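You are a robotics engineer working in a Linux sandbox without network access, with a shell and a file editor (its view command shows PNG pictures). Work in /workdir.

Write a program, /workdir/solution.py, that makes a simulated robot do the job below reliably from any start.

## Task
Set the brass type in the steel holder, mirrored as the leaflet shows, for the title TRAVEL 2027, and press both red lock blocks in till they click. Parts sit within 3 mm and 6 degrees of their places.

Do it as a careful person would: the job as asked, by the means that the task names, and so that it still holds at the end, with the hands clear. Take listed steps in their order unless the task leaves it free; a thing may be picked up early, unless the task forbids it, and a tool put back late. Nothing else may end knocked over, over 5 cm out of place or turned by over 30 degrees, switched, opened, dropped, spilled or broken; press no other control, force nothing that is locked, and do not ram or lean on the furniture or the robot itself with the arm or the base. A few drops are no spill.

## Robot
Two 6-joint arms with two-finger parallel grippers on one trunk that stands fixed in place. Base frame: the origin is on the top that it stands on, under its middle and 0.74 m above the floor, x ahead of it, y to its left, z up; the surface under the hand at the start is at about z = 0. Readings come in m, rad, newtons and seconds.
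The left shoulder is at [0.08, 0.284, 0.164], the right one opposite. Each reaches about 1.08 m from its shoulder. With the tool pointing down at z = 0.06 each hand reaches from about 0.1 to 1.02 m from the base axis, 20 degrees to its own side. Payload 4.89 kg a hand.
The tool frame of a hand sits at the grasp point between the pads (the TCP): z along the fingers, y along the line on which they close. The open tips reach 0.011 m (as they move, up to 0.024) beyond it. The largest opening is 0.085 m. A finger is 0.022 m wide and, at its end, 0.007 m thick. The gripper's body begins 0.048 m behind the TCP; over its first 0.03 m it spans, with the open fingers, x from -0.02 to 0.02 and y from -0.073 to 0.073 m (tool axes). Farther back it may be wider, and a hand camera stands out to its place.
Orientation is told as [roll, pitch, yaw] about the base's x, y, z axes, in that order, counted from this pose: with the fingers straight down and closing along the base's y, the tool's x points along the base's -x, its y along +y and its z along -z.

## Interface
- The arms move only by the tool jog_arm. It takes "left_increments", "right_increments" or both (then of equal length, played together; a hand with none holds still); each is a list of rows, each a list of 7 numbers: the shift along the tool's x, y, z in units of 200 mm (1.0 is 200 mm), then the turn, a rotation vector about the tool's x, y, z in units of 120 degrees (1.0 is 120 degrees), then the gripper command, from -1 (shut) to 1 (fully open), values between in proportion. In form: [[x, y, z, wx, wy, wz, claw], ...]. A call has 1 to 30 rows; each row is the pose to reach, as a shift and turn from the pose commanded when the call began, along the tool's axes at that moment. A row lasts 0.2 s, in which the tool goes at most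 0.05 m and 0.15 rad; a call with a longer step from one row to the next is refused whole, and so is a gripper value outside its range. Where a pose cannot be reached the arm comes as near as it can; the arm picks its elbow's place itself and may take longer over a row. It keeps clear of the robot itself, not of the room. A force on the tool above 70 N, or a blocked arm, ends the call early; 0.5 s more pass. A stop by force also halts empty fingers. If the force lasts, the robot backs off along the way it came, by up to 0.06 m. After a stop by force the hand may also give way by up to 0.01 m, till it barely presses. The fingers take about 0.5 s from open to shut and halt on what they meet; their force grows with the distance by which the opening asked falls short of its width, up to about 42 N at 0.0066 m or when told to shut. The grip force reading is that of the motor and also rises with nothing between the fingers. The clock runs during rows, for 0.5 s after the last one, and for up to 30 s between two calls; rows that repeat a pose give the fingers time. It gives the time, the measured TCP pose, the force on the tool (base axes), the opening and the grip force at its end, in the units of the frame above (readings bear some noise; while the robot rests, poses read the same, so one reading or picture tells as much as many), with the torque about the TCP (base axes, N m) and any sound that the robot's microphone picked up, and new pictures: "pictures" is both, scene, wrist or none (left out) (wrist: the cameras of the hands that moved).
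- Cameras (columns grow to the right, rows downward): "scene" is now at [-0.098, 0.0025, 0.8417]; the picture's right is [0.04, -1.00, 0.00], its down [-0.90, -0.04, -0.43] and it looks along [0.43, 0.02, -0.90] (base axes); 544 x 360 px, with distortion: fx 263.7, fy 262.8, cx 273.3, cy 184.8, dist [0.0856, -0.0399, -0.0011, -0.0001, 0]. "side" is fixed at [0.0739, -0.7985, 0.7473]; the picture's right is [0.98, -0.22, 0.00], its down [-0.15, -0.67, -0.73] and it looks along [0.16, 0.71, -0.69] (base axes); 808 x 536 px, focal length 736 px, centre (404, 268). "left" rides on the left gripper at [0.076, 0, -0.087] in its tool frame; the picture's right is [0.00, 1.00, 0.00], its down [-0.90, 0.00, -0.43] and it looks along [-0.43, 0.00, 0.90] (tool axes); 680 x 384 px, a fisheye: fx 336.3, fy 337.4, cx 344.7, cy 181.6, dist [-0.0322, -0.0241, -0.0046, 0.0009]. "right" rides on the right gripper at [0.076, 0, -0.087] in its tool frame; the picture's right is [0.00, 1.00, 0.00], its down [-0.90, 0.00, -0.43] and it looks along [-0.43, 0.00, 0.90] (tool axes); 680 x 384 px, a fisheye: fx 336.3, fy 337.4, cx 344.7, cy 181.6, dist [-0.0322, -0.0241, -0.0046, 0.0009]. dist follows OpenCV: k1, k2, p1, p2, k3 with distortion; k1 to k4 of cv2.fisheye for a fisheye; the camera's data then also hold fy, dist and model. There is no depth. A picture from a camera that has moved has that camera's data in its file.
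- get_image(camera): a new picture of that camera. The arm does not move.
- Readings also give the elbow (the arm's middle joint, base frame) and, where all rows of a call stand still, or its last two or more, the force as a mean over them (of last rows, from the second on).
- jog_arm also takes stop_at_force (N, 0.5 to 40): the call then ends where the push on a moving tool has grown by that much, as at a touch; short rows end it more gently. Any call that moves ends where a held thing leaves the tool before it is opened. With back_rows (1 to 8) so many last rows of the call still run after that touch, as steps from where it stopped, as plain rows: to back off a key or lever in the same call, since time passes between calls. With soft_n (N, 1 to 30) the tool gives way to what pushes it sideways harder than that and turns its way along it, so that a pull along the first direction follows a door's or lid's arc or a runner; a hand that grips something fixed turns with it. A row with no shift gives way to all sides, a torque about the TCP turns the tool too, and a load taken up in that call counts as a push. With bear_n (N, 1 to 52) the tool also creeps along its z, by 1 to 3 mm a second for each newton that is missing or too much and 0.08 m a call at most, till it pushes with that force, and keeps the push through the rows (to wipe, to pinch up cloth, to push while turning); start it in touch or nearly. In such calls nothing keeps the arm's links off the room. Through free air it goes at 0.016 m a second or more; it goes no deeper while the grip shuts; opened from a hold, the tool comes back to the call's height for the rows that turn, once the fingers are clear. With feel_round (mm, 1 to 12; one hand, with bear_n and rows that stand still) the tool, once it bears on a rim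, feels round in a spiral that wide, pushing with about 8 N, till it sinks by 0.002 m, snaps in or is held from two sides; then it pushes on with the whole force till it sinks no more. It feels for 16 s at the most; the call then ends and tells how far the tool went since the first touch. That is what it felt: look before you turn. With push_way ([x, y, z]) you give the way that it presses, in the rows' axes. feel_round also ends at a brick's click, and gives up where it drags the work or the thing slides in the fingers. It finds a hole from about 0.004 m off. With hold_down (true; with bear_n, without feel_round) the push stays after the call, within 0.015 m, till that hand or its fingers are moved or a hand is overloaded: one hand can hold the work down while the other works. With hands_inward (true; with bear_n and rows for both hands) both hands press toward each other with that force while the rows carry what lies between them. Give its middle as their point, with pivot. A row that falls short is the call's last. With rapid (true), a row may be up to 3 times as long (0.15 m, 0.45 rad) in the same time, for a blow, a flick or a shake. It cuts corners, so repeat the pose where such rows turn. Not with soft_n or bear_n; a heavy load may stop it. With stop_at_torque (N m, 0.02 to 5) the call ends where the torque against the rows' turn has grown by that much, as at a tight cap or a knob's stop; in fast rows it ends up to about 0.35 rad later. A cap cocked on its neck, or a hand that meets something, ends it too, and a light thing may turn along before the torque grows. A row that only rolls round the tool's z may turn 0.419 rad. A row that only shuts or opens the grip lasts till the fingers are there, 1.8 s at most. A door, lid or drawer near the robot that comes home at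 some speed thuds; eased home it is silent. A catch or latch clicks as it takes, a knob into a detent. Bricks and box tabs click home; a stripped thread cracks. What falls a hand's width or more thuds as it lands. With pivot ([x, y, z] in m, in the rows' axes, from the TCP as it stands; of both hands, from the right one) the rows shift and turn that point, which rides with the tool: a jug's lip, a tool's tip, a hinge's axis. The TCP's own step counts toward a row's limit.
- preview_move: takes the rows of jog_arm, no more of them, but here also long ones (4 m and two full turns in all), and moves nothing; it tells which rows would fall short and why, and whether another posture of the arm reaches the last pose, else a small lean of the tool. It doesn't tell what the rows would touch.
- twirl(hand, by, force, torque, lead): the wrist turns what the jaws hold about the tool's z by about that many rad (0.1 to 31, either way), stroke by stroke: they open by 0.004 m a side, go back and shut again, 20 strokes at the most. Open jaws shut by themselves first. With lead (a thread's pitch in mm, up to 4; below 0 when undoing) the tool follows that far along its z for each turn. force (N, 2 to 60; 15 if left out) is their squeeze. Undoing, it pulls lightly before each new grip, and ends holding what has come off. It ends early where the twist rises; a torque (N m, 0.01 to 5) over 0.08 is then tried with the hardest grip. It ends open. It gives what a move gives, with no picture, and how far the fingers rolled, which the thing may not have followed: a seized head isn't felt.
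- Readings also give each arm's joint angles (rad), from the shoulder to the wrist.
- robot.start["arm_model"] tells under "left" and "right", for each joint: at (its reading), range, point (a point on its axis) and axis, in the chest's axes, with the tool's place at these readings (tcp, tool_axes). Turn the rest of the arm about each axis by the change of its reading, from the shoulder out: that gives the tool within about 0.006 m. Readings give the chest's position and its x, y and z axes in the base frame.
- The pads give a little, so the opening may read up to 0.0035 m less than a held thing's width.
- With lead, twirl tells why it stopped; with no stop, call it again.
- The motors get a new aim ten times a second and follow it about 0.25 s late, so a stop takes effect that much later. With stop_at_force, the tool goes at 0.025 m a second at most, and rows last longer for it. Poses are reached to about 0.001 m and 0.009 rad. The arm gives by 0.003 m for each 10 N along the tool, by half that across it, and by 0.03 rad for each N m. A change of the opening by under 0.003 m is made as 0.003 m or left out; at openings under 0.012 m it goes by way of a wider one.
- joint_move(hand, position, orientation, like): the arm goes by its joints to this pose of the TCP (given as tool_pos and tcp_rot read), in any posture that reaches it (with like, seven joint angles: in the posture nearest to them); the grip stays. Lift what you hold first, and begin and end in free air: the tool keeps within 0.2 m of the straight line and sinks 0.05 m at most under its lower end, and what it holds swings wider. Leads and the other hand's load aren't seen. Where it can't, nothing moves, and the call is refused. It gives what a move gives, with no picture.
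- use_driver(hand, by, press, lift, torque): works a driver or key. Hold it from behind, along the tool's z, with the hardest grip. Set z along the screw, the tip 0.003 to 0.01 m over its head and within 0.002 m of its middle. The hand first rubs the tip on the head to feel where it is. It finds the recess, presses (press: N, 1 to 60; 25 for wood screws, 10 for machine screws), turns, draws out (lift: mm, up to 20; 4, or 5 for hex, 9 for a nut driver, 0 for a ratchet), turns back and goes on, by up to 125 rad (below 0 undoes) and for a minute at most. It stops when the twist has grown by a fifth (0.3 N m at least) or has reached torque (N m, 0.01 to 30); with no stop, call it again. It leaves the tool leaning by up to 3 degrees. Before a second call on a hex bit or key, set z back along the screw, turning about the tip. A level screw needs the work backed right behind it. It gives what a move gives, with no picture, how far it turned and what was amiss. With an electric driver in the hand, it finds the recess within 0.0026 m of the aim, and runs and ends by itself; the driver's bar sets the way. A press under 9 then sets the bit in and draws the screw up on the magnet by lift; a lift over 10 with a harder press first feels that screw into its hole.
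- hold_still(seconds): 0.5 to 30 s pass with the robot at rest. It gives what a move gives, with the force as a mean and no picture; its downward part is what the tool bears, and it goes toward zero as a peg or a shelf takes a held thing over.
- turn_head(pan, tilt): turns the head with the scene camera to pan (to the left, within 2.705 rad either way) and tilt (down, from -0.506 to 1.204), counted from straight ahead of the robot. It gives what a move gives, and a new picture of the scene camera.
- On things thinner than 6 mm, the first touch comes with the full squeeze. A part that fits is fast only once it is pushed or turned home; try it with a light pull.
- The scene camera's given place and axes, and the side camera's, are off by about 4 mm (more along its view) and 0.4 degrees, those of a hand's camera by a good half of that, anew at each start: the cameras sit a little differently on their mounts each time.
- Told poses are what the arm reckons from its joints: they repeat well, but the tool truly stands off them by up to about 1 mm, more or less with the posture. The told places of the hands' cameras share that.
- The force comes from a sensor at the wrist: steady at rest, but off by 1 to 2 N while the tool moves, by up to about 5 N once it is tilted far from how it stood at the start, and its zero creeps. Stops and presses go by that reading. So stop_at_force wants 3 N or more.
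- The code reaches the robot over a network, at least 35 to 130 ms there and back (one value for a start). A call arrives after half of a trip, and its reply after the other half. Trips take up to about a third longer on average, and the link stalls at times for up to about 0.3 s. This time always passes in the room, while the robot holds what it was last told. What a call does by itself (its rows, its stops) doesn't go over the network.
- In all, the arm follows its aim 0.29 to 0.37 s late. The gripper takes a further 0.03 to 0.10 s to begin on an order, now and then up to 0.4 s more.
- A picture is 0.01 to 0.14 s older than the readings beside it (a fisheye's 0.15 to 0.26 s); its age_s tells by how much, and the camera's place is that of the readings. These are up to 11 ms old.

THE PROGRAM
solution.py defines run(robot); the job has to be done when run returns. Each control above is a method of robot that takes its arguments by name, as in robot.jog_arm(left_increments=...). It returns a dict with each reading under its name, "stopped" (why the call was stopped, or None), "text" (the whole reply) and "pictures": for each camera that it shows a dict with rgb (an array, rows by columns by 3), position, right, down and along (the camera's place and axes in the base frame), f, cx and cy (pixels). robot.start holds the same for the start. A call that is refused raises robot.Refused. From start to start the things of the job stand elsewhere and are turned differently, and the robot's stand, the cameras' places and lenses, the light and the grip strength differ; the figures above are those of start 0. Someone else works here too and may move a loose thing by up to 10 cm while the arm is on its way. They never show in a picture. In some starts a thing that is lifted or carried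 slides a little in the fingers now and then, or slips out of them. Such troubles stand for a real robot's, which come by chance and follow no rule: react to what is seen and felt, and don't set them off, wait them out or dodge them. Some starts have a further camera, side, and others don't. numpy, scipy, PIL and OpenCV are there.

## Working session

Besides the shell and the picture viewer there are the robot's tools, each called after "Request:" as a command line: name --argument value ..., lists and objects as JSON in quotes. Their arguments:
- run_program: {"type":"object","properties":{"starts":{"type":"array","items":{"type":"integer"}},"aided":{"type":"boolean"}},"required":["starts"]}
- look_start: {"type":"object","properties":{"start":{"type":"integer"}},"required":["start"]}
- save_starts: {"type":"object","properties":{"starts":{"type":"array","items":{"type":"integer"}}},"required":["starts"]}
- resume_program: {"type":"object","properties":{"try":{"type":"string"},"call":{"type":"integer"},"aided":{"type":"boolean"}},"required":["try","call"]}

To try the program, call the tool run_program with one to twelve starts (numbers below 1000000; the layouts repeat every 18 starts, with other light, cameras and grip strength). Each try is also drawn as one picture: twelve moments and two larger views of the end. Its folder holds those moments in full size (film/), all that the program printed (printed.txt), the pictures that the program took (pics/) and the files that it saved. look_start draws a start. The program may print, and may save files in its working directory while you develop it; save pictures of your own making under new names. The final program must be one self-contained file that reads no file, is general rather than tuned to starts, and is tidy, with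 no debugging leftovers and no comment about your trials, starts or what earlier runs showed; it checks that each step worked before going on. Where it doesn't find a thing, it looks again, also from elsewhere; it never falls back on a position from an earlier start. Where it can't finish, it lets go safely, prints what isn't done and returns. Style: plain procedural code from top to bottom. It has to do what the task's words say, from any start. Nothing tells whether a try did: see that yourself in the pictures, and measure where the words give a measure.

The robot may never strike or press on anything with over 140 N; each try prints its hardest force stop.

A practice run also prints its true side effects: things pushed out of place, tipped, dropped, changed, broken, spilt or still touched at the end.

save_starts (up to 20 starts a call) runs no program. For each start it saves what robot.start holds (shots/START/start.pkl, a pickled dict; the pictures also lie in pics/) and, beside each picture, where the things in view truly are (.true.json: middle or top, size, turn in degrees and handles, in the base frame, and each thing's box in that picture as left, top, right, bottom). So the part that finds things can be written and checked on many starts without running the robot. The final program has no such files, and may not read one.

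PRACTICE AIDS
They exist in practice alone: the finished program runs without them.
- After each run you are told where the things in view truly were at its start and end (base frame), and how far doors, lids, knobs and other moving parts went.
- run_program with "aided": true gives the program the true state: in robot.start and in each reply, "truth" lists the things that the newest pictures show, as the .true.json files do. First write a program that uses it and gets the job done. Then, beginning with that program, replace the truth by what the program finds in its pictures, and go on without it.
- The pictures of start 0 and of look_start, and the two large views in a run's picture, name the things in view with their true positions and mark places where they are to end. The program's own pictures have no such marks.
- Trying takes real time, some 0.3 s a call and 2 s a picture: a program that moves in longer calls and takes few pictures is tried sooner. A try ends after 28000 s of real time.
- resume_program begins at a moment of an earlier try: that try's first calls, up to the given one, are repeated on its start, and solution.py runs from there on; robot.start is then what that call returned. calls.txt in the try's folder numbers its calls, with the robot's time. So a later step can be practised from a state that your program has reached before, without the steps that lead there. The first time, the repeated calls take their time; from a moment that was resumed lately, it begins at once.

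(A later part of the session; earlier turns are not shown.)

```bash
cd /workdir && cat src/a_head.py src/b_vision.py
```

```text
"""Set TRAVEL 2027 mirrored in the steel holder and press both red lock blocks home."""
from types import SimpleNamespace

import cv2
import numpy as np
from scipy.cluster.vq import kmeans
from scipy.optimize import minimize
from scipy.spatial.transform import Rotation

MM = 0.001
DEG = np.pi / 180
UP = np.array([0.0, 0.0, 1.0])
SIDE = {"left": 1, "right": -1}

# The rows as the leaflet sets them, each from the plain end of its channel to the red mark.
# The holder's x runs along the channels away from the red marks, its y toward the handle.
ROWS = [(22 * MM, ["T", "R", "A", "V", "E", "L", "lock"]),
        (-22 * MM, ["diamond", "2", "0", "2", "7", "diamond", "lock"])]
RIM_Z, FLOOR_Z, CHANNEL_END = 28 * MM, 18 * MM, 66 * MM
RESTING_HEIGHTS = (0.0, 8 * MM, 12 * MM, FLOOR_Z, RIM_Z)    # table, pocket, tray, channel, rim
LEAFLET_X = 0.3    # the leaflet leans back from about here

# A part's x runs along the row, its y toward the head of the glyph, its z out of the face.
TYPE_SIZE = np.array([18, 25, 23]) * MM
LOCK_SIZE = np.array([22, 25, 26]) * MM
KNOB_WIDTH = 16 * MM

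# Outlines of the mirrored glyphs as x, y pairs in tenths of a millimetre; a second list is a hole.
GLYPHS = {
    "T": [[-75, 105, 75, 105, 75, 69, 19, 69, 19, -105, -19, -105, -19, 69, -75, 69]],
    "R": [[72, 105, -20, 105, -40, 98, -57, 84, -68, 57, -67, 22, -55, -3, -35, -20, -75, -105,
           -36, -105, -1, -26, 37, -26, 37, -105, 72, -105],
          [37, 70, -10, 70, -30, 60, -35, 35, -30, 18, -17, 9, 37, 9]],
    "A": [[-19, 105, 19, 105, 75, -105, 42, -105, 28, -52, -28, -52, -42, -105, -75, -105],
          [0, 64, 22, -18, -22, -18]],
    "V": [[-74, 105, -40, 105, 0, -60, 40, 105, 74, 105, 18, -105, -18, -105]],
    "E": [[-59, 105, 65, 105, 65, -105, -65, -105, -65, -70, 30, -70, 30, -16, -53, -16, -53, 19,
           30, 19, 30, 70, -59, 70]],
    "L": [[28, 105, 65, 105, 65, -105, -65, -105, -65, -68, 28, -68]],
    "2": [[-23, 104, -46, 95, -64, 78, -71, 62, -71, 28, -50, -2, 2, -46, 22, -69, -75, -69,
           -75, -105, 75, -105, 75, -74, 62, -54, 36, -26, -12, 14, -28, 36, -25, 59, -15, 69,
           13, 68, 30, 44, 70, 46, 62, 74, 44, 93, 16, 105]],
    "0": [[0, 105, -38, 96, -59, 75, -71, 43, -75, 0, -71, -43, -59, -75, -38, -96, 0, -105,
           38, -96, 59, -75, 71, -43, 75, 0, 71, 43, 59, 75, 38, 96],
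          [0, 72, 20, 63, 29, 38, 29, -38, 20, -63, 0, -72, -20, -63, -29, -38, -29, 38, -20, 63]],
    "7": [[-75, 105, 75, 105, 75, 68, -30, 68, 2, 20, 30, -36, 40, -74, 41, -105, -2, -105,
           -6, -64, -16, -30, -32, 4, -75, 70]],
    "diamond": [[0, 76, 75, 0, 0, -76, -75, 0]],
}
SAME_BOTH_WAYS = ("0", "diamond", "lock")

# The robot, its last readings and what the program has learnt so far; filled in by begin().
state = SimpleNamespace()


class Hitch(Exception):
    """A step did not go as planned."""


# ---------------------------------------------------------------- geometry

def wrap(angle):
    return (angle + np.pi) % (2 * np.pi) - np.pi


def about_z(angle):
    c, s = np.cos(angle), np.sin(angle)
    return np.array([[c, -s, 0], [s, c, 0], [0, 0, 1.0]])


def about(vector):
    return Rotation.from_rotvec(vector).as_matrix()


def heading(vector):
    return np.arctan2(vector[1], vector[0])


def apart(a, b):
    """Distance of two points seen from above."""
    return np.hypot(a[0] - b[0], a[1] - b[1])


def grid(width, height, step):
    """Points of a level rectangle around the origin, laid out like a picture."""
    x, y = (np.arange(round(s / step)) - (round(s / step) - 1) / 2 for s in (width, height))
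    x, y = np.meshgrid(x * step, -y * step)
    return np.stack([x, y, 0 * x], -1)


def settle(residuals, start, steps, rounds=8):
    """Least squares by Gauss-Newton, with difference steps large enough for sampled pictures."""
    x, steps = np.array(start, float), np.array(steps)
    for _ in range(rounds):
        slopes = np.array([residuals(x + d) - residuals(x - d) for d in np.diag(steps)]).T / 2
        move = np.linalg.lstsq(slopes, -residuals(x), rcond=None)[0]
        x += steps * move / max(1, abs(move).max() / 8)
        if abs(move).max() < 0.05:
            break
    return x


def new_part(kind, centre, axes, score=0.0):
    """A type, a lock block, or (kind "brass") a type whose glyph has not been read."""
    return SimpleNamespace(kind=kind, centre=np.array(centre, float), axes=axes, score=score,
                           sure=True, offered=False)


def size_of(part):
    return LOCK_SIZE if part.kind == "lock" else TYPE_SIZE


def half_height(part):
    return abs(part.axes[2]) @ size_of(part) / 2


def corners_of(part, margin=0.0):
    return part.centre + (np.indices((2, 2, 2)).reshape(3, -1).T - 0.5) * (size_of(part) + margin) @ part.axes.T


def foot_of(part):
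    return part.centre[2] - half_height(part)


def is_upright(part):
    return part.axes[2, 2] > 0.995


def nudged(part, change):
    """The part shifted by change[:3], turned about the vertical by change[3] and tipped by the rest."""
    turn = about_z(change[3]) if len(change) == 4 else about(np.roll(change[3:], -1))
    return new_part(part.kind, part.centre + change[:3], turn @ part.axes, part.score)


def slant(part):
    """The angle by which the part is tipped off its lowest face."""
    return np.arccos(min(1, abs(part.axes[2]).max()))


def levelled(part):
    """The part tipped back onto its lowest face."""
    top = part.axes[:, abs(part.axes[2]).argmax()]
    tip = np.cross(top * np.sign(top[2]), UP) / np.sinc(slant(part) / np.pi)
    return nudged(part, np.r_[0, 0, 0, 0, tip[:2]])


# ---------------------------------------------------------------- hand cameras

def make_view(picture, hand, opening):
    """A hand camera's picture, with the colour channels that the fits work on."""
    rgb = picture["rgb"].astype(np.float32)
    r, g, b = cv2.split(cv2.GaussianBlur(rgb, (0, 0), 0.6) + 6)
    light, yellow = np.log(r + g + b), np.log(g / b)
    glare = np.clip((g - 220) / 25, 0, 1.3)
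    brass = (yellow - np.percentile(yellow[20:220, 120:560], 30)) * (1 + glare)
    channels = {"light": light, "dark": -light, "glyph": np.sqrt(r + g),
                "red": np.clip((r - g) / (r + g), 0.2, 0.6) * 3, "paint": (r - g) / 100,
                "brass": np.clip(brass, 0.1, 0.8)}
    return SimpleNamespace(picture=picture, hand=hand, opening=opening, channels=channels, eye=None)


def camera(view, mount=None):
    """Place and axes of the camera, corrected for how it really sits on its mount."""
    mount = state.mount[view.hand] if mount is None else mount
    if view.eye is None or view.eye[0] is not mount:
        axes = np.array([view.picture[name] for name in ("right", "down", "along")]).T
        view.eye = (mount, view.picture["position"] + axes @ mount[:3], axes @ about(mount[3:]))
    return view.eye[1:]


def fisheye_stretch(angle, k):
    t = angle * angle
    return 1 + t * (k[0] + t * (k[1] + t * (k[2] + t * k[3])))


def project(view, points):
    eye, axes = camera(view)
    lens = view.picture
    seen = (points - eye) @ axes
    radius = np.hypot(seen[..., 0], seen[..., 1]) + 1e-12
    angle = np.minimum(np.arctan2(radius, seen[..., 2]), 1.3)
    scale = angle * fisheye_stretch(angle, lens["dist"]) / radius
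    return seen[..., :2] * scale[..., None] * [lens["f"], lens["fy"]] + [lens["cx"], lens["cy"]]


def on_plane(view, pixels, z, mount=None):
    """Where the rays through these pixels meet the level plane at height z."""
    eye, axes = camera(view, mount)
    lens = view.picture
    bent = (pixels - np.array([lens["cx"], lens["cy"]])) / [lens["f"], lens["fy"]]
    angle = radius = np.linalg.norm(bent, axis=-1, keepdims=True) + 1e-12
    for _ in range(6):
        angle = radius / fisheye_stretch(angle, lens["dist"])
    rays = np.concatenate([bent / radius * np.sin(angle), np.cos(angle)], -1) @ axes.T
    return eye + rays * ((z - eye[2]) / rays[..., 2])[..., None]


def along_ray(view, point, z):
    """The point at height z that the camera sees in the same direction as this one."""
    eye = camera(view)[0]
    return eye + (point - eye) * (z - eye[2]) / (point[2] - eye[2])


def sample(view, channel, pixels):
    rows = np.float32(pixels).reshape(-1, pixels.shape[-2], 2)
    values = cv2.remap(view.channels[channel], rows, None, cv2.INTER_LINEAR,
                       borderMode=cv2.BORDER_REPLICATE)
    return values.reshape(pixels.shape[:-1])


def in_sight(view, pixels):
    """Whether pixels lie in the lens's circle and are not hidden by the fingers."""
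    across, down = pixels[..., 0] - view.picture["cx"], pixels[..., 1]
    between_fingers = (abs(across) < view.opening * 1150) & (down < 330)
    return (np.hypot(across, down - 182) < 320) & (down > 2) & ((down < 222) | between_fingers)


def blobs(view, channel, level, least):
    """Pixel lists of the patches in which a channel exceeds the level."""
    mask = np.uint8(view.channels[channel] > level)
    count, labels, stats, middles = cv2.connectedComponentsWithStats(
        cv2.morphologyEx(mask, cv2.MORPH_OPEN, np.ones((3, 3))))
    return [np.argwhere(labels == i)[:, ::-1].astype(float) for i in range(1, count)
            if stats[i, cv2.CC_STAT_AREA] >= least and in_sight(view, middles[i])]


def extents(points):
    """Width and length of the rectangle that has the same spread as these level points."""
    return np.sqrt(abs(np.linalg.eigvalsh(np.cov(points[:, :2].T))) * 12)


def views_of(views, point, slant=50 * DEG):
    """The views that show a point from fairly above, the nearest first."""
    def shows(view):
        eye = camera(view)[0]
        around = point + grid(24 * MM, 24 * MM, 12 * MM)
        return (apart(eye, point) < np.tan(slant) * (eye[2] - point[2])
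                and in_sight(view, project(view, around)).all())
    return sorted(filter(shows, views), key=lambda v: np.linalg.norm(camera(v)[0] - point))


# ---------------------------------------------------------------- the holder

OUTER_EDGE, CHANNEL_EDGE, MARK_EDGE = range(3)


def holder_edges():
    """Points on the edges of the holder's top, their outward normals and the sort of edge."""
    boxes = [(0, 0, 78, 47, 14, 8, OUTER_EDGE)]
    for y in (-22, 22):
        boxes += [(0, y, 66, 13, 12, 4, CHANNEL_EDGE), (-72.5, y, 3.5, 9, 4, 6, MARK_EDGE)]
    edges = []
    for x, y, half_x, half_y, along, across, sort in boxes:
        for sign in (-1, 1):
            edges += [(x + t, y + sign * half_y, 0, sign, sort)
                      for t in np.linspace(-1, 1, along) * max(half_x - 8, 1.4)]
            edges += [(x + sign * half_x, y + t, sign, 0, sort)
                      for t in np.linspace(-0.6, 0.6, across) * half_y]
    edges = np.array(edges, float)
    sorts = edges[:, 4]
    heights = RIM_Z + (sorts == MARK_EDGE) * 0.3 * MM
    return np.c_[edges[:, :2] * MM, heights], np.c_[edges[:, 2:4], 0 * sorts], sorts


EDGE_POINTS, EDGE_NORMALS, EDGE_SORTS = holder_edges()


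def on_holder(holder, points):
    """Base coordinates of points given in the frame of a holder at (x, y, yaw)."""
    return np.array(points) @ about_z(holder[2]).T + [holder[0], holder[1], 0]


def in_holder(holder, point):
    return (point - np.array([holder[0], holder[1], 0])) @ about_z(holder[2])


def hidden_by(view, pixels, parts):
    """Which of the pixels the given parts cover."""
    mask = np.zeros(view.picture["rgb"].shape[:2], np.uint8)
    for part in parts:
        outline = cv2.convexHull(np.int32(project(view, corners_of(part, 3 * MM))))
        cv2.fillConvexPoly(mask, outline, 1)
    column, row = np.int32(np.clip(pixels, 0, np.array(mask.shape[::-1]) - 1)).T
    return mask[row, column] > 0


def edge_matches(view, holder, reach, covers):
    """Search across each model edge: which should show, which were found, and at what pixel."""
    points, normals = on_holder(holder, EDGE_POINTS), EDGE_NORMALS @ about_z(holder[2]).T
    offsets = np.arange(-reach, reach, 0.1 * MM)
    pixels = project(view, points[:, None] + normals[:, None] * offsets[:, None])
    sorts = EDGE_SORTS[:, None]
    profile = np.where(sorts == MARK_EDGE, -sample(view, "paint", pixels), sample(view, "light", pixels))
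    slope = np.gradient(cv2.GaussianBlur(profile, (13, 1), 2), 0.1, axis=1)
    slope = np.where(sorts == OUTER_EDGE, abs(slope), slope)
    best = slope.argmax(1)
    wall_shows = ((camera(view)[0] - points) * normals).sum(1) < -12 * MM
    expected = (in_sight(view, pixels).all(1) & ((EDGE_SORTS != CHANNEL_EDGE) | wall_shows)
                & ~hidden_by(view, pixels[:, len(offsets) // 2], covers))
    found = expected & (slope.max(1) > 0.06) & (best > 1) & (best < len(offsets) - 2)
    return expected, found, pixels[np.arange(len(points)), best]


def fit_holder(views, holder, reaches, covers=(), calibrate=False):
    """Refine the holder's (x, y, yaw), and the camera's mount if asked; also give the count and
    the share of its edge points that fit."""
    hand, start = views[0].hand, np.array(holder)
    mount_play = np.array([3, 3, 4, 4, 4, 0.5]) * MM
    for reach in np.array(reaches) * MM:
        matches = [edge_matches(view, holder, reach, covers) for view in views]

        def misses(x):
            points, normals = on_holder(x, EDGE_POINTS), EDGE_NORMALS @ about_z(x[2]).T
            mount = x[3:] if calibrate else None
            return np.concatenate([
                ((on_plane(view, pixels[found], points[found, 2], mount) - points[found])
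                 * normals[found]).sum(1) for view, (_, found, pixels) in zip(views, matches)]) / MM

        x = np.r_[holder, state.mount[hand]] if calibrate else np.array(holder)
        for _ in range(4):
            weights = 1 / np.hypot(1, misses(x) / max(0.3, reach / MM / 4))
            x = settle(lambda y: np.r_[misses(y) * weights, (y[:3] - start) * [500, 500, 30],
                                       y[3:] / mount_play[:len(y) - 3]], x, [MM] * len(x), 1)
        holder = x[:3]
        if calibrate:
            state.mount[hand] = x[3:]
    count = (abs(misses(x)) < 0.5).sum()
    return SimpleNamespace(holder=holder, count=count,
                           share=count / max(sum(match[0].sum() for match in matches), 40))


def find_holder(views, covers=()):
    """The holder's (x, y, yaw) from its pair of red marks and its edges, or None."""
    guesses = []
    for view in views:
        marks = []
        for pixels in blobs(view, "red", 1.05, 25):
            points = on_plane(view, pixels, RIM_Z)
            short, long = extents(points)
            if 4 * MM < short < 10.5 * MM and 14 * MM < long < 22 * MM:
                marks.append(points.mean(0))
        for a, b in [(a, b) for a in marks for b in marks if abs(apart(a, b) - 44 * MM) < 4 * MM]:
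            yaw = heading(a - b) - 90 * DEG
            middle = (a + b) / 2 + 72.5 * MM * about_z(yaw)[:, 0]
            guesses.append(fit_holder([view], [middle[0], middle[1], yaw], [4, 2, 1.2], covers))
    guesses = [guess for guess in guesses if guess.share > 0.45]
< truncated lines 347-357 >
...aussianBlur(fine, (0, 0), 4), grid(width, height, step).shape[1::-1],
                      interpolation=cv2.INTER_AREA)


def standardised(values):
    values = values - values.mean()
    return values / (np.linalg.norm(values) + 1e-6)


FACE_POINTS = grid(16.2 * MM, 22.8 * MM, 0.6 * MM).reshape(-1, 3) + UP * TYPE_SIZE[2] / 2
FINE_GLYPHS = {kind: glyph_picture(kind, 16.2 * MM, 22.8 * MM, 0.6 * MM).ravel() for kind in GLYPHS}
COARSE_GLYPHS = {kind: glyph_picture(kind, 16 * MM, 23 * MM, MM) for kind in GLYPHS}


def glyph_comparison(view, part):
    """A function that gives how a type placed near this one differs from what the view shows.

    The glyph stands proud of the black face, so points that see past the face are left out."""
    sight = (part.centre + part.axes[:, 2] * TYPE_SIZE[2] / 2 - camera(view)[0]) @ part.axes
    on_face = FACE_POINTS[:, :2] + sight[:2] / max(-sight[2], 0.04) * 1.6 * MM
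    keep = (abs(on_face) < TYPE_SIZE[:2] / 2 - 0.9 * MM).all(1)
    points, wanted = FACE_POINTS[keep], standardised(FINE_GLYPHS[part.kind][keep])
    return lambda placed: wanted - standardised(
        sample(view, "glyph", project(view, placed.centre + points @ placed.axes.T)))


def fit_glyph(views, part, stiffness=5, tipping=False):
    """Refine a type's place, and its tilt if asked; its score is the correlation in the two best views."""
    comparisons = [glyph_comparison(view, part) for view in views]

    def residuals(change):
        moved = nudged(part, change)
        return np.concatenate([differs(moved) for differs in comparisons] + [change[2:3] * stiffness])
    steps = [0.25 * MM, 0.25 * MM, 0.5 * MM, DEG] + [2 * DEG] * 2 * tipping
    part = nudged(part, settle(residuals, np.zeros(len(steps)), steps))
    part.score = np.mean(sorted(1 - np.sum(differs(part) ** 2) / 2 for differs in comparisons)[-2:])
    return part


def fit_tilted(views, start):
    """A tilted type, from a start that is first tipped to face the first view; its kind is left open."""
    def sight(view, part):
        way = camera(view)[0] - part.centre
        return way / np.linalg.norm(way)
    tip, lift = about(np.cross(UP, sight(views[0], start))), UP * TYPE_SIZE[2] / 2
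    part = new_part(start.kind, start.centre + lift - tip @ lift, tip @ start.axes)
    for _ in range(2):
        facing = [view for view in views if sight(view, part) @ part.axes[:, 2] > 0.45]
        part = fit_glyph(facing, part, tipping=True) if len(facing) > 1 else new_part(part.kind, part.centre, part.axes)
    return new_part("brass", part.centre, part.axes, part.score)


def glyph_guesses(view, middle, width):
    """Rough matches of all glyphs in a square around the middle, the best first."""
    guesses = []
    square = grid(width, width, MM)
    for yaw in np.arange(0, 180, 10) * DEG:
        points = middle + square @ about_z(yaw).T
        flat = sample(view, "glyph", project(view, points))
        lively = cv2.blur(flat * flat, (16, 23)) > 1.015 * cv2.blur(flat, (16, 23)) ** 2
        for kind, template in COARSE_GLYPHS.items():
            for turn in (0,) if kind in SAME_BOTH_WAYS else (0, 2):
                match = cv2.matchTemplate(flat, np.rot90(template, turn).copy(), cv2.TM_CCOEFF_NORMED)
                peaks = (match > 0.62) & (match == cv2.dilate(match, np.ones((9, 9)))) & lively[11:-11, 8:-7]
                for row, column in np.argwhere(peaks):
                    face = points[row + 11, column + 7:column + 9].mean(0)
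                    guesses.append(new_part(kind, face - UP * TYPE_SIZE[2] / 2,
                                            about_z(yaw + turn * 90 * DEG), match[row, column]))
    return sorted(guesses, key=lambda guess: -guess.score)


def read_types(views, known, focus=None):
    """The types that show their glyph, besides the known ones, in all of the views or around the part in focus."""
    found = []
    lift = UP * TYPE_SIZE[2] / 2
    for view in views:
        middle = focus.centre + UP * half_height(focus) if focus else np.r_[camera(view)[0][:2], 27 * MM]
        tried = []
        for guess in glyph_guesses(view, middle, 0.1 if focus else 0.3):
            face = guess.centre + lift
            claims = [part for part in found if part.score > 0.9] + [part for part in known if part.kind == guess.kind]
            if (not views_of([view], face, 43 * DEG) or sum(apart(face, point) < 9 * MM for point in tried) >= 4
                    or any(apart(face, along_ray(view, part.centre + lift, face[2])) < 9 * MM for part in claims)):
                continue
            tried.append(face)
            guess = fit_glyph([view], guess)
            if guess.score < 0.78:
                continue
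            near = [view] + [other for other in views_of(views, face) if other is not view]
            starts = [new_part(guess.kind, along_ray(view, guess.centre + lift, z * MM) - lift, guess.axes)
                      for z in range(23, 64, 10)]
            fits = [fit_glyph(near[:3], start) for start in starts]
            if max(fit.score for fit in fits) < 0.92 and guess.score > 0.82:
                tilted = [fit_tilted(near[:4], start) for start in starts]
                fits += [fit for fit in tilted if fit.score > 0.9 and fit.axes[2, 2] < np.cos(15 * DEG)]
            found += [fit for fit in fits if -8 * MM < foot_of(fit) < 48 * MM and (
                fit.score > 0.92 and is_upright(fit) or fit.score > 0.8 and outline_score(near[:3], fit, 3) > 0.2)]
    return best_of(found)


def overlap(part, other):
    return np.linalg.norm((part.centre - other.centre) * [1, 1, 0.8]) < 14 * MM


def first_of(parts):
    """Of parts that claim the same place, keep the first."""
    kept = []
    for part in parts:
        if not any(overlap(part, other) for other in kept):
            kept.append(part)
    return kept


def best_of(parts):
    return first_of(sorted(parts, key=lambda part: -part.score))


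# ---------------------------------------------------------------- outlines of blocks

def prism(corners, bottom, top, channel, top_coloured=True):
    """Points on a prism's edges, with the two faces that meet there, for outline_score."""
    corners = np.array(corners, float)
    ahead = np.roll(corners, -1, 0) - corners
    walls = np.c_[ahead[:, 1], -ahead[:, 0], 0 * ahead[:, 0]]
    cap = UP if top_coloured else 0 * UP
    samples = []
    for i, corner in enumerate(corners):
        low, high, run = np.r_[corner, bottom], np.r_[corner, top], np.r_[ahead[i], 0]
        for start, edge, left, right in [(low, run, walls[i], -UP), (high, run, cap, walls[i]),
                                         (low, high - low, walls[i - 1], walls[i])]:
            count = max(1, round(np.linalg.norm(edge) / 3))
            samples += [((start + edge * (k + 0.5) / count) * MM, edge / count * MM, left, right)
                        for k in range(count)]
    return channel, np.array(samples)


def rectangle(half_x, half_y):
    return [(half_x, -half_y), (half_x, half_y), (-half_x, half_y), (-half_x, -half_y)]


KNOB_CIRCLE = [8 * about_z(angle)[:2, 0] for angle in np.arange(0, 360, 22.5) * DEG]
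SHAPES = {"brass": [prism(rectangle(9, 12.5), -11.5, 10, "brass", top_coloured=False)],
          "lock": [prism(KNOB_CIRCLE, -1, 13, "red"), prism(rectangle(11, 12.5), -13, -1, "dark")]}
# The blocks look the same after half a turn about their z, so half of the turns will do.
QUARTER_TURNS = [turn for turn in Rotation.create_group("O").as_matrix() if turn[:, 0] @ [1, 2, 4] > 0]
LEVEL_TURNS = [about_z(yaw * DEG) @ turn for yaw in range(0, 90, 15) for turn in QUARTER_TURNS]
ANY_TURNS = list(Rotation.random(400, 0).as_matrix())


def outline_score(views, part, blur):
    """How well the part's coloured outlines show in the views: 1 if all of them do."""
    offsets = np.array([0.4, 1.0])[:, None, None] * blur
    scores = []
    for channel, samples in SHAPES["lock" if part.kind == "lock" else "brass"]:
        offset, edge, left, right = (samples @ part.axes.T).transpose(1, 0, 2)
        points = part.centre + offset
        support, length = 0.0, 1e-9
        for view in views:
            sight = camera(view)[0] - points
            side = 1.0 * ((sight * left).sum(1) > 0) - ((sight * right).sum(1) > 0)
            rim = side != 0
            if not rim.any():
                continue
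            pixels, ahead = project(view, np.array([points[rim], points[rim] + edge[rim]]))
            step = np.linalg.norm(ahead - pixels, axis=1) + 1e-9
            inward = (ahead - pixels)[:, ::-1] * [1, -1] * (side[rim] / step)[:, None]
            inner, outer = pixels + offsets * inward, pixels - offsets * inward
            contrast = (sample(view, channel, inner) - sample(view, channel, outer)).mean(0)
            weight = step * in_sight(view, pixels)
            if channel == "dark":
                weight *= sample(view, "red", pixels) < 1.2
            support += weight @ np.tanh(contrast / 0.4)
            length += weight.sum()
        scores.append(support / max(length, 40))
    return np.mean(scores)


def fit_outline(views, part, blurs, stiffness=20, tipping=False):
    """Refine a part's place and turn about the vertical by its outlines; if asked, its tilt too."""
    steps = [0.4 * MM, 0.4 * MM, 0.6 * MM] + [2 * DEG] * (3 if tipping else 1)
    for blur in blurs:
        simplex = np.vstack([np.zeros(len(steps)), np.diag(steps) * blur])
        options = {"initial_simplex": simplex, "xatol": 1e-3, "fatol": 2e-3, "maxfev": 35 * len(steps)}
        best = minimize(lambda x: (x[2] * stiffness) ** 2 - outline_score(views, nudged(part, x), blur),
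                        simplex[0], method="Nelder-Mead", options=options)
        part = nudged(part, best.x)
    part.score = outline_score(views, part, blurs[-1])
    return part


def best_outlines(views, parts, blur, count):
    return sorted(parts, key=lambda part: -outline_score(views, part, blur))[:count]


def patterned_side(views, part):
    """The direction of the one side of a type that is not plain, which is its face; or None."""
    sides = []
    for axis, normal in [(axis, sign * part.axes[:, axis]) for axis in range(3) for sign in (-1, 1)]:
        middle = part.centre + normal * TYPE_SIZE[axis] / 2
        points = middle + grid(14 * MM, 14 * MM, MM) @ np.roll(part.axes, 2 - axis, 1).T
        spreads = [np.ptp(np.percentile(sample(view, "light", project(view, points)), [15, 85]))
                   for view in views if np.cos(78 * DEG) * np.linalg.norm(camera(view)[0] - middle)
                   < (camera(view)[0] - middle) @ normal]
        sides.append((np.mean(spreads or [0]), normal))
    (second, _), (first, normal) = sorted(sides, key=lambda side: side[0])[-2:]
    return normal if first > max(0.5, 1.5 * second) else None


def likelihood(part):
    """A fit's score, with a bonus for the ways in which a part mostly comes to rest."""
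    return part.score + 0.08 * (slant(part) < DEG) + 0.04 * (part.kind == "lock" and is_upright(part))


def fit_block(views, kind, middle, earlier):
    """The pose of a block whose coloured body is near this middle, however it has come to rest."""
    offset = 6 * MM * (kind == "lock")
    guesses = [new_part(kind, middle - offset * axes[:, 2], axes) for axes in LEVEL_TURNS + ANY_TURNS]
    starts = best_outlines(views, guesses, 6, 5) + [new_part(kind, part.centre, part.axes) for part in earlier]
    fits = [fit_outline(views, start, (6, 3), tipping=True) for start in starts]
    best = best_outlines(views, fits, 3, 1)[0]
    twins = [new_part(kind, best.centre, best.axes @ turn) for turn in QUARTER_TURNS]
    face = patterned_side(views, best) if kind == "brass" else None
    if face is not None:
        fits, twins = [], [twin for twin in twins if twin.axes[:, 2] @ face > 0.9]
    fits += [fit_outline(views, twin, (3,), tipping=True) for twin in best_outlines(views, twins, 3, 6)]
    fits = [fit_outline(views, fit, (1.5,), tipping=True) for fit in best_outlines(views, fits, 2, 3)]
    best = max(fits, key=lambda fit: fit.score)
    turns = (0, 90 * DEG) if abs(best.axes[2, 2]) > 0.7 else (0,)
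    fits = [fit_outline(views, nudged(levelled(best), [0, 0, 0, turn]), (3, 1.5)) for turn in turns]
    if kind == "lock":
        fits += [fit_outline(views, guess, (6, 3, 1.5))
                 for guess in best_outlines(views, filter(is_upright, guesses), 6, 2)]
    return max(fits + [best] if slant(best) > 8 * DEG else fits, key=likelihood)


def on_red_mark(view, pixels, holder):
    x, y, _ = in_holder(holder, on_plane(view, pixels, RIM_Z)).T
    return (abs(x + 72.5 * MM) < 6 * MM) & (abs(abs(y) - 22 * MM) < 11.5 * MM)


def depth_of(point, views, channel):
    """The point on the first view's ray at which the other views see most of that colour."""
    def colour(place):
        around = place + grid(15 * MM, 15 * MM, 3 * MM)
        return sum(sample(view, channel, project(view, around)).mean() for view in views[1:])
    heights = sorted(np.arange(10, 58, 2) * MM, key=lambda z: abs(z - 20 * MM))
    return max((along_ray(views[0], point, z) for z in heights), key=colour)


def find_blocks(views, known, holder, focus=None):
    """Lock blocks and unread types besides the known parts, in all of the views or near the part in focus."""
    found = []
    for kind, channel, level, least in (("lock", "red", 1.1, 60), ("brass", "brass", 0.55, 130)):
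        patches = [(view, pixels[~hidden_by(view, pixels, known) & ~on_red_mark(view, pixels, holder)])
                   for view in views for pixels in blobs(view, channel, level, least)]
        tried = []
        for view, pixels in sorted(patches, key=lambda patch: -len(patch[1])):
            pixels = pixels[~hidden_by(view, pixels, found)] if len(pixels) else pixels
            if len(pixels) < least:
                continue
            points = on_plane(view, pixels, 20 * MM)
            short, long = extents(points)
            if short < (4 * MM if kind == "lock" else 10 * MM) or long > 90 * MM:
                continue
            count = 1 if long < 42 * MM else 2
            for point in kmeans(points, count, seed=0)[0]:
                if (not views_of([view], point) or any(apart(point, other) < 9 * MM for other in tried)
                        or focus and apart(point, focus.centre) > 50 * MM):
                    continue
                tried.append(point)
                near = [view] + [other for other in views_of(views, point) if other is not view][:3]
                fit = fit_block(near, kind, depth_of(point, near, channel), [focus] if focus else [])
                # Red print on the leaflet is told from a block by its height and its poor fit.
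                highest, enough = (48 * MM, 0.3) if fit.centre[0] < LEAFLET_X else (8 * MM, 0.45)
                if fit.score > enough and -12 * MM < foot_of(fit) < highest:
                    found.append(fit)
    return [part for part in best_of(found) if not any(overlap(part, other) for other in known)]
```

```bash
cd /workdir && cat src/c_motion.py
```

```text
# ---------------------------------------------------------------- moving the working arm
# Only one arm works at a time; the other waits behind the robot. A pose is the TCP's x, y, z,
# the tool's yaw (counted on past a full turn, as the wrist must turn) and its lean as a level
# rotation vector. At yaw 0 the camera is on the side toward -x.

FINGERS_DOWN = np.diag([-1.0, 1.0, -1.0])
CAMERA_IN_TOOL = np.array([75.7, 0, -87]) * MM
FINGER_TIP = 24 * MM
FULLY_OPEN = 85 * MM
LANE_X, CARRY_Z = 0.22, 0.097
BESIDE_BASE, BASE_RIM = 0.13, 13 * MM


def begin(robot):
    vars(state).update(robot=robot, readings=dict(robot.start), hand="left", held=None, sounds=[],
                       aim={}, opening={}, mount={}, holder={}, loose=[], placed=[], surveys=0,
                       surveyed=None, spots=list(SET_DOWN_SPOTS), failed_grasps=[], setbacks=[])
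    for hand in SIDE:
        state.hand = hand
        joints = reading("joint angles")
        state.aim[hand] = measured_pose(SIDE[hand] * (joints[6] - joints[0]))
        state.opening[hand] = FULLY_OPEN
        state.mount[hand] = np.zeros(6)


def reading(name):
    return np.array(state.readings[f"{state.hand}_{name}"])


def aim():
    return state.aim[state.hand].copy()


def other_hand():
    return "left" if state.hand == "right" else "right"


def arm_base(hand):
    return np.array([0.06, 0.42 * SIDE[hand], 0])


def tool_pose(position, yaw, lean=0.0):
    """A pose that leans about the fingers' closing line; above 0 the camera comes on top."""
    return np.r_[position, yaw, lean * about_z(yaw)[:2, 1]]


def shifted(pose, shift):
    return pose + np.r_[shift, 0, 0, 0]


def raised(pose, rise):
    """The pose this much higher. Beside the arm's own base the way up first leads out past its rim."""
    beside = apart(pose, arm_base(state.hand)) < BESIDE_BASE + FINGER_TIP
    return shifted(pose, UP * rise + beside * about_z(pose[3])[:, 0] * min(rise, BASE_RIM))


def attitude(pose):
    return about([pose[4], pose[5], 0]) @ about_z(pose[3]) @ FINGERS_DOWN


def measured_pose(near_yaw=None):
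    near_yaw = aim()[3] if near_yaw is None else near_yaw
    turn = Rotation.from_euler("xyz", reading("tcp_rot")).as_matrix()
    lean = np.cross(UP, turn[:, 2])
    lean /= np.sinc(np.arccos(min(turn[2, 2], 1)) / np.pi)
    yaw = near_yaw + wrap(heading((about(-lean) @ turn)[:, 0]) - near_yaw)
    return np.r_[reading("tool_pos"), yaw, lean[:2]]


def wrist_of(pose):
    return pose[:3] - 0.242 * attitude(pose)[:, 2]


def middle_yaw(pose):
    """The yaw at which the wrist stands in the middle of its range near this pose."""
    reach = wrist_of(pose) - arm_base(state.hand)
    return heading(reach) + SIDE[state.hand] * np.arcsin(min(1, 0.134 / np.hypot(*reach[:2])))


def route(goal):
    """Stops on the way to a goal. Long moves and turns are made in the free lane over the trays."""
    start, goal = aim(), goal.copy()
    goal[3] = middle_yaw(goal) + wrap(goal[3] - middle_yaw(goal))
    if np.linalg.norm(goal[3:] - start[3:]) < 0.3 and apart(start, goal) < 0.1:
        return [goal]
    side, stops = SIDE[state.hand], []
    for end in (start, goal):
        above = np.r_[end[:2], max(end[2], CARRY_Z), end[3:]]
        lane = tool_pose([LANE_X, side * np.clip(side * end[1], -0.27, 0.16), above[2]], 0)
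        lane[3] = np.clip(end[3], middle_yaw(lane) - 2.9, middle_yaw(lane) + 2.9)
        stops += [lane, above, goal] if stops else [above, lane]
    return stops


def path_through(stops, step=0.04, turn=0.14, start=None):
    path = [aim() if start is None else start]
    for stop in stops:
        change = stop - path[-1]
        count = max(np.linalg.norm(change[:3]) / step, np.linalg.norm(change[3:]) / turn)
        path += list(np.linspace(path[-1], stop, int(np.ceil(count - 1e-6)) + 1)[1:])
    return path[1:] or path


def increments(path):
    """The path as rows for jog_arm, with turns counted on past half a turn."""
    start, axes = aim(), attitude(aim())
    rows, last = [], np.array([0, 0, 0, 1.0])
    for pose in path:
        quaternion = Rotation.from_matrix(axes.T @ attitude(pose)).as_quat()
        last = quaternion if quaternion @ last >= 0 else -quaternion
        sine = np.linalg.norm(last[:3]) + 1e-12
        turn = last[:3] / sine * 2 * np.arctan2(sine, last[3])
        rows.append(np.r_[(pose - start)[:3] @ axes / 0.2, turn / (120 * DEG),
                          2 * state.opening[state.hand] / FULLY_OPEN - 1].tolist())
    return {state.hand + "_increments": rows}


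def can_reach(goal, spare=7 * MM):
    """Whether the arm can take the route to the goal, with room to spare all round on its way down."""
    drop = max(0, CARRY_Z - goal[2])
    *lead, above = route(raised(goal, drop))
    path = path_through(lead, 0.3, 1.2)
    path += path_through([above], start=path[-1])
    goal = np.r_[goal[:3], above[3:]]
    path += [shifted(raised(goal, max(0, drop - 6 * MM * i)), about_z(90 * DEG * i)[:, 0] * spare)
             for i in range(int(drop / (6 * MM)) + 5)]
    try:
        return "every row is in reach" in state.robot.preview_move(**increments(path[-30:]))["text"]
    except state.robot.Refused:
        return False


def jog(path, **options):
    """Play up to 20 poses, keep the readings and notice a part that has left the fingers."""
    start = aim()
    try:
        reply = state.robot.jog_arm(**increments(path), **options)
    except state.robot.Refused as refusal:
        raise Hitch(f"a move was refused ({refusal})")
    state.readings.update(reply)
    state.sounds += [line for line in reply["text"].splitlines() if line.startswith("heard:")]
    state.aim[state.hand] = path[-1]
    if "bear_n" in options:
        state.aim[state.hand] = measured_pose()
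    elif reply["stopped"]:
        way = np.concatenate([np.linspace(a, b, 100) for a, b in zip([start] + path, path)])
        joints = reading("joint angles")
        now = measured_pose(SIDE[state.hand] * (joints[6] - joints[0]))
        misses = np.linalg.norm((way - now) * [1, 1, 1, 0.05, 0.05, 0.05], axis=1)
        state.aim[state.hand] = way[misses.argmin()] if misses.min() < 1.5 * MM else now
    if state.held and reading("width") < KNOB_WIDTH - 5 * MM:
        state.held = None
        raise Hitch("a part slipped out of the fingers")
    if reply["stopped"] and not {"stop_at_force", "bear_n"} & set(options):
        raise Hitch(f"the arm was stopped ({reply['stopped']})")


def move(stops, picture=False):
    """Go through free air and come to rest; if asked, give the hand camera's view from there."""
    goal = stops[-1]
    for way in (stops, [goal]):
        path = path_through(way) + [goal] * 2
        while len(path) > 20:
            jog(path[:18])
            path = path[18:]
        jog(path, **({"pictures": "wrist"} if picture else {}))
        state.aim[state.hand] = measured_pose()
        if np.linalg.norm((aim() - goal)[:3]) < 2.5 * MM:
            return hand_view() if picture else None
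    raise Hitch("a pose was out of reach")


def hand_view():
    """The newest picture, placed by the tool's pose so that what is seen and reached agree."""
    place = aim()[:3] + attitude(aim()) @ CAMERA_IN_TOOL
    picture = dict(state.readings["pictures"][state.hand], position=place)
    return make_view(picture, state.hand, reading("width"))


def look_from(pose):
    return move(route(pose), picture=True)


def touch(goal, force=4, step=5 * MM):
    """Go straight toward a pose until something is met; give the way that was left."""
    jog(path_through([goal], max(step, np.linalg.norm((goal - aim())[:3]) / 19)), stop_at_force=force)
    if np.linalg.norm((measured_pose() - aim())[:3]) > 3.5 * MM:
        state.aim[state.hand] = measured_pose()
    return np.linalg.norm((goal - aim())[:3])


def rise_to(z):
    rise = z - aim()[2]
    if rise > 2 * MM:
        move([raised(aim(), min(rise, BASE_RIM)), raised(aim(), rise)])


def set_fingers(opening):
    state.opening[state.hand] = opening
    jog([aim()])


def on_arc(pan):
    """The pose high above the table that the arm has when its first joint points this way."""
    return tool_pose(arm_base(state.hand) + about_z(pan) @ [0.35, -SIDE[state.hand] * 0.134, 0.5], pan)


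def lane_entry():
    side = SIDE[state.hand]
    return tool_pose([LANE_X, side * 0.08, 0.16], -side * 0.7)


def swing(pan):
    """Stops that raise the arm and swing it, high above everything, to this turn of its first joint."""
    stops = route(lane_entry()) if aim()[2] < 0.2 else [shifted(aim(), UP * max(0, 0.4 - aim()[2]))]
    start = middle_yaw(stops[-1])
    return stops + [on_arc(turn) for turn in np.linspace(start, pan, int(abs(pan - start) / 0.105) + 2)]


def park():
    move(swing(SIDE[state.hand] * 2.88))


def unpark():
    move(swing(lane_entry()[3]) + [lane_entry()])


def change_hands():
    park()
    state.hand = other_hand()
    unpark()


def within_reach(hand, wrist):
    return 0.25 < apart(wrist, arm_base(hand)) < 0.91


def suits(hand, point):
    """Whether a hand can work at this point. Close by an arm's base only that arm can, by leaning outward."""
    beside = [side for side in SIDE if apart(point, arm_base(side)) < BESIDE_BASE]
    return hand in beside if beside else within_reach(hand, point)
```

```bash
cd /workdir && sed -n 1,330p src/d_task.py
```

```text
# ---------------------------------------------------------------- looking for things

# Where the tool stands for each of four views, as its lead over the point looked at and its height.
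WIDE_STANCES = [(0.033, CARRY_Z), (0.017, 0.15)] * 2
CLOSE_STANCES = [(-0.01, CARRY_Z)] * 4
# Near its own base the tool leans outward, and stands this far outward and sideways of the point.
LEANING_STANCES = [(0.05, -0.055), (0.045, 0), (0.09, 0), (0.05, 0.055)]
HAND_CORNERS = np.array([[100, 0, -87], [0, 73, -48], [0, -73, -48], [0, 40, 20], [0, -40, 20],
                         [50, 0, -290], [-50, 0, -290], [0, 50, -290], [0, -50, -290]]) * MM


def slots():
    """Kind and centre, in the holder's frame, of each place in the order of the leaflet."""
    return [SimpleNamespace(kind=kind, centre=np.array(
                [-CHANNEL_END + 12 * MM, y, FLOOR_Z + LOCK_SIZE[2] / 2] if kind == "lock" else
                [CHANNEL_END - (i + 0.5) * TYPE_SIZE[0], y, FLOOR_Z + TYPE_SIZE[2] / 2]))
            for y, kinds in ROWS for i, kind in enumerate(kinds)]


def holder_now():
    """The holder as the working hand measured it; the arms differ by a millimetre or so."""
    return state.holder.get(state.hand, state.holder.get(other_hand()))


def part_in(slot, holder):
    return new_part(slot.kind, on_holder(holder, slot.centre), about_z(holder[2]))


def placed_parts():
    return [part_in(slot, holder_now()) for slot in state.placed]


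def hand_room(pose):
    """How far the hand, its camera and the wrist stay from the leaflet, the mast's clamp and the other arm."""
    x, y, z = (pose[:3] + HAND_CORNERS @ attitude(pose).T).T
    leaflet = LEAFLET_X + 0.5 * z - x + np.maximum(0, abs(y) - 0.33)
    clamp = np.max([x - 0.07, abs(y) - 0.028, z - 0.2], axis=0)
    other_arm = np.maximum(apart([x, y], arm_base(other_hand())) - 0.09, z - 0.25)
    return np.min([leaflet, clamp, other_arm])


def lane_views(variant):
    """Views along the lane, from the holder out over the far tray; variants look from elsewhere."""
    way = -SIDE[state.hand]
    x, z, yaw = [(LANE_X, 0.135, 90), (0.13, 0.135, 90), (0.25, 0.17, -40), (0.23, 0.17, 170)][variant % 4]
    poses = [tool_pose([x, way * y, z], way * yaw * DEG) for y in np.arange(-0.14, 0.43, 0.08)]
    return [look_from(pose) for pose in poses if can_reach(pose)]


def inward(point):
    """The level direction from a point toward the open middle of the table."""
    return about_z(heading(np.array([0.2, np.clip(point[1], -0.2, 0.2)]) - point[:2]))[:, 0]


def views_around(point, stances):
    """Views of a point from four sides; where there is no room, from nearer the table's middle."""
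    middle = middle_yaw(tool_pose([point[0], point[1], 0.1], 0))
    turns = np.array([2.3, 0.8, -0.8, -2.3]) * (1 if aim()[3] > middle else -1)
    foot, base, views = np.r_[point[:2], 0], arm_base(state.hand), []
    for yaw, (lead, z), leaning in zip(middle + turns, stances, LEANING_STANCES):
        stance = tool_pose(foot + about_z(yaw) @ [lead, 0, z], yaw)
        poses = [shifted(stance, (inward(point) + UP / 2) * retreat) for retreat in (0, 0.03, 0.06, 0.09)]
        if apart(point, base) < 0.2:
            outward = heading(foot - base)
            poses.insert(0, tool_pose(foot + about_z(outward) @ np.r_[leaning, CARRY_Z], outward, 30 * DEG))
        for pose in poses:
            if hand_room(pose) > 0.02 and can_reach(pose):
                views.append(look_from(pose))
                break
    return views


def locate_holder(views):
    """Find the holder and measure it; a hand's first measurement also calibrates its camera."""
    for variant in range(5):
        holder = find_holder(views)
        views = [] if holder is None else views_around(holder, WIDE_STANCES)
        for start in (holder, find_holder(views)) if views else ():
            if start is None:
                continue
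            mount = state.mount[state.hand]
            covers = [part_in(slot, start) for slot in state.placed]
            fit = fit_holder(views, start, [6, 4, 3, 2, 1.2, 1], covers, len(views) > 2 and not mount.any())
            if fit.share > 0.55:
                other = state.holder.get(other_hand(), fit.holder)
                if apart(other, fit.holder) > 3 * MM or abs(wrap(other[2] - fit.holder[2])) > 1.5 * DEG:
                    del state.holder[other_hand()]
                state.holder[state.hand] = fit.holder
                return
            state.mount[state.hand] = mount
        if find_holder(views) is None:
            views = lane_views(variant)
    raise Hitch("the holder was not found")


def holder_in(view, cover):
    """The holder as a close view shows it, if that is where it was measured; else None."""
    fit = fit_holder([view], holder_now(), [3, 2, 1.2], placed_parts() + [cover])
    return fit.holder if fit.share > 0.35 else None


def on_its_support(part):
    """The part at the height of the surface it stands on; not sure, if that is none of the known ones."""
    drop = min(np.array(RESTING_HEIGHTS) - foot_of(part), key=abs)
    part.sure = abs(drop) < 2 * MM and slant(part) < DEG
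    return nudged(part, [0, 0, drop, 0]) if part.sure else part


def take_stock(views, focus=None):
    """Note anew the loose parts in these views, or those near the part in focus, and the holder if it has moved."""
    holder = find_holder(views)
    if state.hand not in state.holder or holder is not None and apart(holder, holder_now()) > 5 * MM:
        locate_holder(views)
    placed = placed_parts()
    kept = [part for part in state.loose if len(views_of(views, part.centre, 38 * DEG)) < 2
            or focus and apart(part.centre, focus.centre) > 30 * MM]
    known = placed + [part for part in kept if part.sure]
    types = read_types(views, known, focus)
    blocks = find_blocks(views, types + (placed + kept if focus else known), holder_now(), focus)
    seen = [on_its_support(part) for part in types + blocks if not any(overlap(part, p) for p in placed)]
    for part in seen:
        part.sure &= (part.kind in GLYPHS and suits(state.hand, part.centre)
                      and len(views_of(views, part.centre, 43 * DEG)) > 1)
    state.loose = first_of([part for part in seen if part.sure] + kept + seen)


def survey():
    """Look over the working hand's part of the table."""
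    state.opening[state.hand] = FULLY_OPEN
    state.surveys += 1
    take_stock(lane_views((state.surveys - 1) // 2))
    state.surveyed = state.hand


def examine(part):
    """Look at a part closely from all sides, and note it as it is then seen."""
    state.opening[state.hand] = 0.06
    views = views_around(part.centre, CLOSE_STANCES)
    if len(views) < 2:
        return hand_over(part)
    forget(part)
    take_stock(views, part)
    found = min(state.loose, key=lambda other: apart(other.centre, part.centre), default=None)
    if found is None or apart(found.centre, part.centre) > 25 * MM:
        raise Hitch(f"the {part.kind} is not where it was seen")
    found.sure = True


def forget(part):
    state.loose = [other for other in state.loose if other is not part]


def refit(view, part):
    """The part as one close view shows it at its known height, or None if it is not there."""
    if part.kind in GLYPHS:
        starts = [nudged(part, np.r_[shift, 0]) for shift in grid(7.5 * MM, 7.5 * MM, 2.5 * MM).reshape(-1, 3)]
        differs = glyph_comparison(view, part)
        fit = fit_glyph([view], min(starts, key=lambda start: np.sum(differs(start) ** 2)), 3000)
        return fit if fit.score > 0.75 else None
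    fit = fit_outline([view], part, (6, 3, 1.5), 500)
    return fit if fit.score > 0.28 else None


def shows_in_place(view, part):
    """Whether the view shows the part just where it should be."""
    seen = refit(view, part)
    return seen is not None and apart(seen.centre, part.centre) < 2.5 * MM and (
        part.kind == "lock" or abs(heading((seen.axes @ part.axes.T)[:, 0])) < 5 * DEG)


# ---------------------------------------------------------------- taking and putting down

HOVER = 50 * MM
ABOVE_ALL = 47 * MM
PAD_SHIFT = 3 * MM
KNOB_RISE = 11 * MM
FINGER_POINTS = np.array([[x, y, FINGER_TIP / MM - up] for x in (-12, -6, 0, 6, 12)
                          for y in (1, 4.5, 8, 11.5) for up in range(0, 51, 10)]) * MM
SET_DOWN_SPOTS = [np.array([x, side * y, 0]) for x, y in ((0.07, 0.145), (0.07, 0.19), (0.07, 0.12), (0.04, 0.19))
                  for side in (1, -1)]


def by_knob(part, lean):
    """Whether the fingers take a lock straight by its round knob, as leaning ones have to."""
    return part.kind == "lock" and is_upright(part) and lean != 0


def corner_dip(lean):
    """How far the lower corner of a leaning finger's tip lies under its middle."""
    return 11 * MM * abs(np.sin(lean))


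def grasp_pose(part, yaw, lean=0.0, shift=0.0, rise=0.0):
    """The pose whose finger tips reach to the middle of a type or of a lock's base, shifted ahead and up."""
    ahead = about_z(yaw)[:, 0]
    base = -6.5 * MM * part.axes[:, 2] if part.kind == "lock" else 1.5 * MM * UP
    rise += corner_dip(lean) if by_knob(part, lean) else min(base[2], 1.5 * MM)
    pose = tool_pose(part.centre + ahead * (base @ ahead + shift) + UP * rise, yaw, lean)
    return shifted(pose, -FINGER_TIP * attitude(pose)[:, 2])


def tips_of(pose):
    return pose[:3] + FINGER_TIP * attitude(pose)[:, 2]


def bite(part, pose, lean):
    """How far the fingers reach down a part's steep sides: with their lower corner, or along the middle of a knob."""
    corners = (corners_of(part) - tips_of(pose)) @ about_z(pose[3])
    depth = min(corners[across > across.max() - 8 * MM, 2].max() for across in (corners[:, 1], -corners[:, 1]))
    return depth + (corners[:, 0].mean() * np.tan(lean) if by_knob(part, lean) else corner_dip(lean))


def width_across(part, yaw):
    return abs(about_z(yaw)[:, 1] @ part.axes) @ size_of(part)


def crowding(part, grasp):
    """How much of the fingers would meet the holder or other parts, or has failed in this grasp before."""
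    finger = FINGER_POINTS + [0, width_across(part, grasp[3]) / 2, 0]
    points = grasp[:3] + np.vstack([finger, finger * [1, -1, 1]]) @ attitude(grasp).T
    x, y, z = in_holder(holder_now(), points).T
    body, handle = (abs(x) < 79 * MM) & (abs(y) < 48 * MM), (abs(x) < 11 * MM) & (abs(y - 70 * MM) < 30 * MM)
    met = (body | handle) & (z < RIM_Z - 4 * MM)
    for other in state.loose + placed_parts():
        if not overlap(other, part) and apart(other.centre, part.centre) < 0.06:
            met |= (abs((points - other.centre) @ other.axes) < size_of(other) / 2).all(1)
    return met.sum() + 6 * sum(apart(failed, grasp) < 12 * MM and abs(np.sin(failed[3] - grasp[3])) < 0.3
                               for failed in state.failed_grasps)


def carried(pose):
    """The held part as it is with the tool at this pose."""
    part, axes = state.held, attitude(pose)
    return new_part(part.kind, pose[:3] + axes @ part.centre, axes @ part.axes)


def shut_on(part, width):
    set_fingers(0)
    if not KNOB_WIDTH - 2.2 * MM < reading("width") < width + 2.2 * MM:
        raise Hitch(f"the fingers did not close on the {part.kind} as they should")


def reach_down(start, grasp):
    """Lower the tool to the height of the grasp, or to just above what the fingers meet, such as a tray's edge."""
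    if touch(np.r_[start[:2], grasp[2:]]) > 0.5 * MM:
        jog([shifted(aim(), UP * 0.7 * MM)])


def pick(part, yaw, lean=0.0, shift=0.0, rise=0.0):
    """Look at the part once more from just above, take it and lift it.

    From straight above a lock is held by its round knob, once a grip on its base has squared it up."""
    width = KNOB_WIDTH if by_knob(part, lean) else width_across(part, yaw)
    state.opening[state.hand] = width + (7 * MM if part.kind in GLYPHS else 10 * MM)
    grasp = grasp_pose(part, yaw, lean, shift, rise)
    state.failed_grasps.append(grasp)
    seen = refit(look_from(raised(grasp, HOVER)), part)
    forget(part)
    if seen is None:
        raise Hitch(f"the {part.kind} is not where it was seen")
    yaw = aim()[3] + wrap(yaw - aim()[3]) + heading((seen.axes @ part.axes.T)[:, 0])
    grasp = grasp_pose(seen, yaw, lean, shift, rise)
    above = raised(grasp, max(22 * MM, ABOVE_ALL - tips_of(grasp)[2]))
    move([above])
    reach_down(above, grasp)
    if apart(above, grasp) > MM:
        touch(np.r_[grasp_pose(seen, yaw, lean, min(shift, -3 * MM))[:2], aim()[2:]], step=3 * MM)
        reach_down(aim(), grasp)
    if bite(seen, aim(), lean) < 3.5 * MM or (aim() - grasp)[:3] @ about_z(yaw)[:, 0] > 5 * MM:
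        raise Hitch(f"the fingers met something beside the {part.kind}")
    shut_on(part, max(width, TYPE_SIZE[1]))
    if part.kind == "lock" and is_upright(part) and not lean:
        set_fingers(width + 5 * MM)
        move([shifted(grasp, UP * KNOB_RISE)])
        shut_on(part, KNOB_WIDTH)
    state.failed_grasps.pop()
    pose = measured_pose()
    centre = (seen.centre - pose[:3]) @ attitude(pose) * [1, 0, 1]
    state.held = new_part(part.kind, centre, attitude(grasp).T @ seen.axes)
    rise_to(max(CARRY_Z, aim()[2] + 30 * MM))


def let_go(room=7 * MM):
    state.held = None
    set_fingers(min(reading("width") + room, FULLY_OPEN))


def free_spots():
    """Places behind the trays with nothing near; the arm has most room at those across from its base."""
    def is_free(spot):
        x, y, _ = in_holder(holder_now(), spot)
        return (not (abs(x) < 0.115 and -0.085 < y < 0.13)
                and all(apart(spot, part.centre) > 55 * MM for part in state.loose))
    return sorted(filter(is_free, state.spots), key=lambda spot: SIDE[state.hand] * spot[1] > 0)


def set_down(yaws, lean):
    """Put the held part on a free spot, with the tool at the first of the yaws that it can reach."""
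    for spot, yaw in [(spot, yaw) for spot in free_spots() for yaw in yaws]:
        pose = tool_pose([0, 0, 0], yaw, lean)
        pose = shifted(pose, spot - carried(pose).centre + UP * half_height(carried(pose)))
        if can_reach(pose):
            stops = route(shifted(pose, UP * HOVER))
            move(stops + [shifted(stops[-1], -UP * (HOVER - 32 * MM))])
            if touch(shifted(stops[-1], -UP * (HOVER + 8 * MM)), step=4 * MM) > 18 * MM:
                state.spots = [other for other in state.spots if apart(other, spot) > 40 * MM]
                raise Hitch("the spot to put a part down is taken")
            part = levelled(carried(measured_pose()))
            part.centre[2], part.sure = half_height(part), False
            let_go(12 * MM)
            state.loose.append(part)
            return rise_to(CARRY_Z)
    raise Hitch("no free spot to put a part down is in reach")


def is_set_down(part):
    return any(apart(part.centre, spot) < 25 * MM for spot in SET_DOWN_SPOTS) and foot_of(part) < 4 * MM


def open_directions():
    """Directions in which the hand has room to lean at the set-down spots, the best first."""
    return SIDE[state.hand] * np.array([5, 25, -15, 45]) * DEG


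def setbacks(part):
    """How often the part could not be taken where it is."""
    return sum(apart(part.centre, place) < 30 * MM for place in state.failed_grasps + state.setbacks)


def hand_over(part):
```

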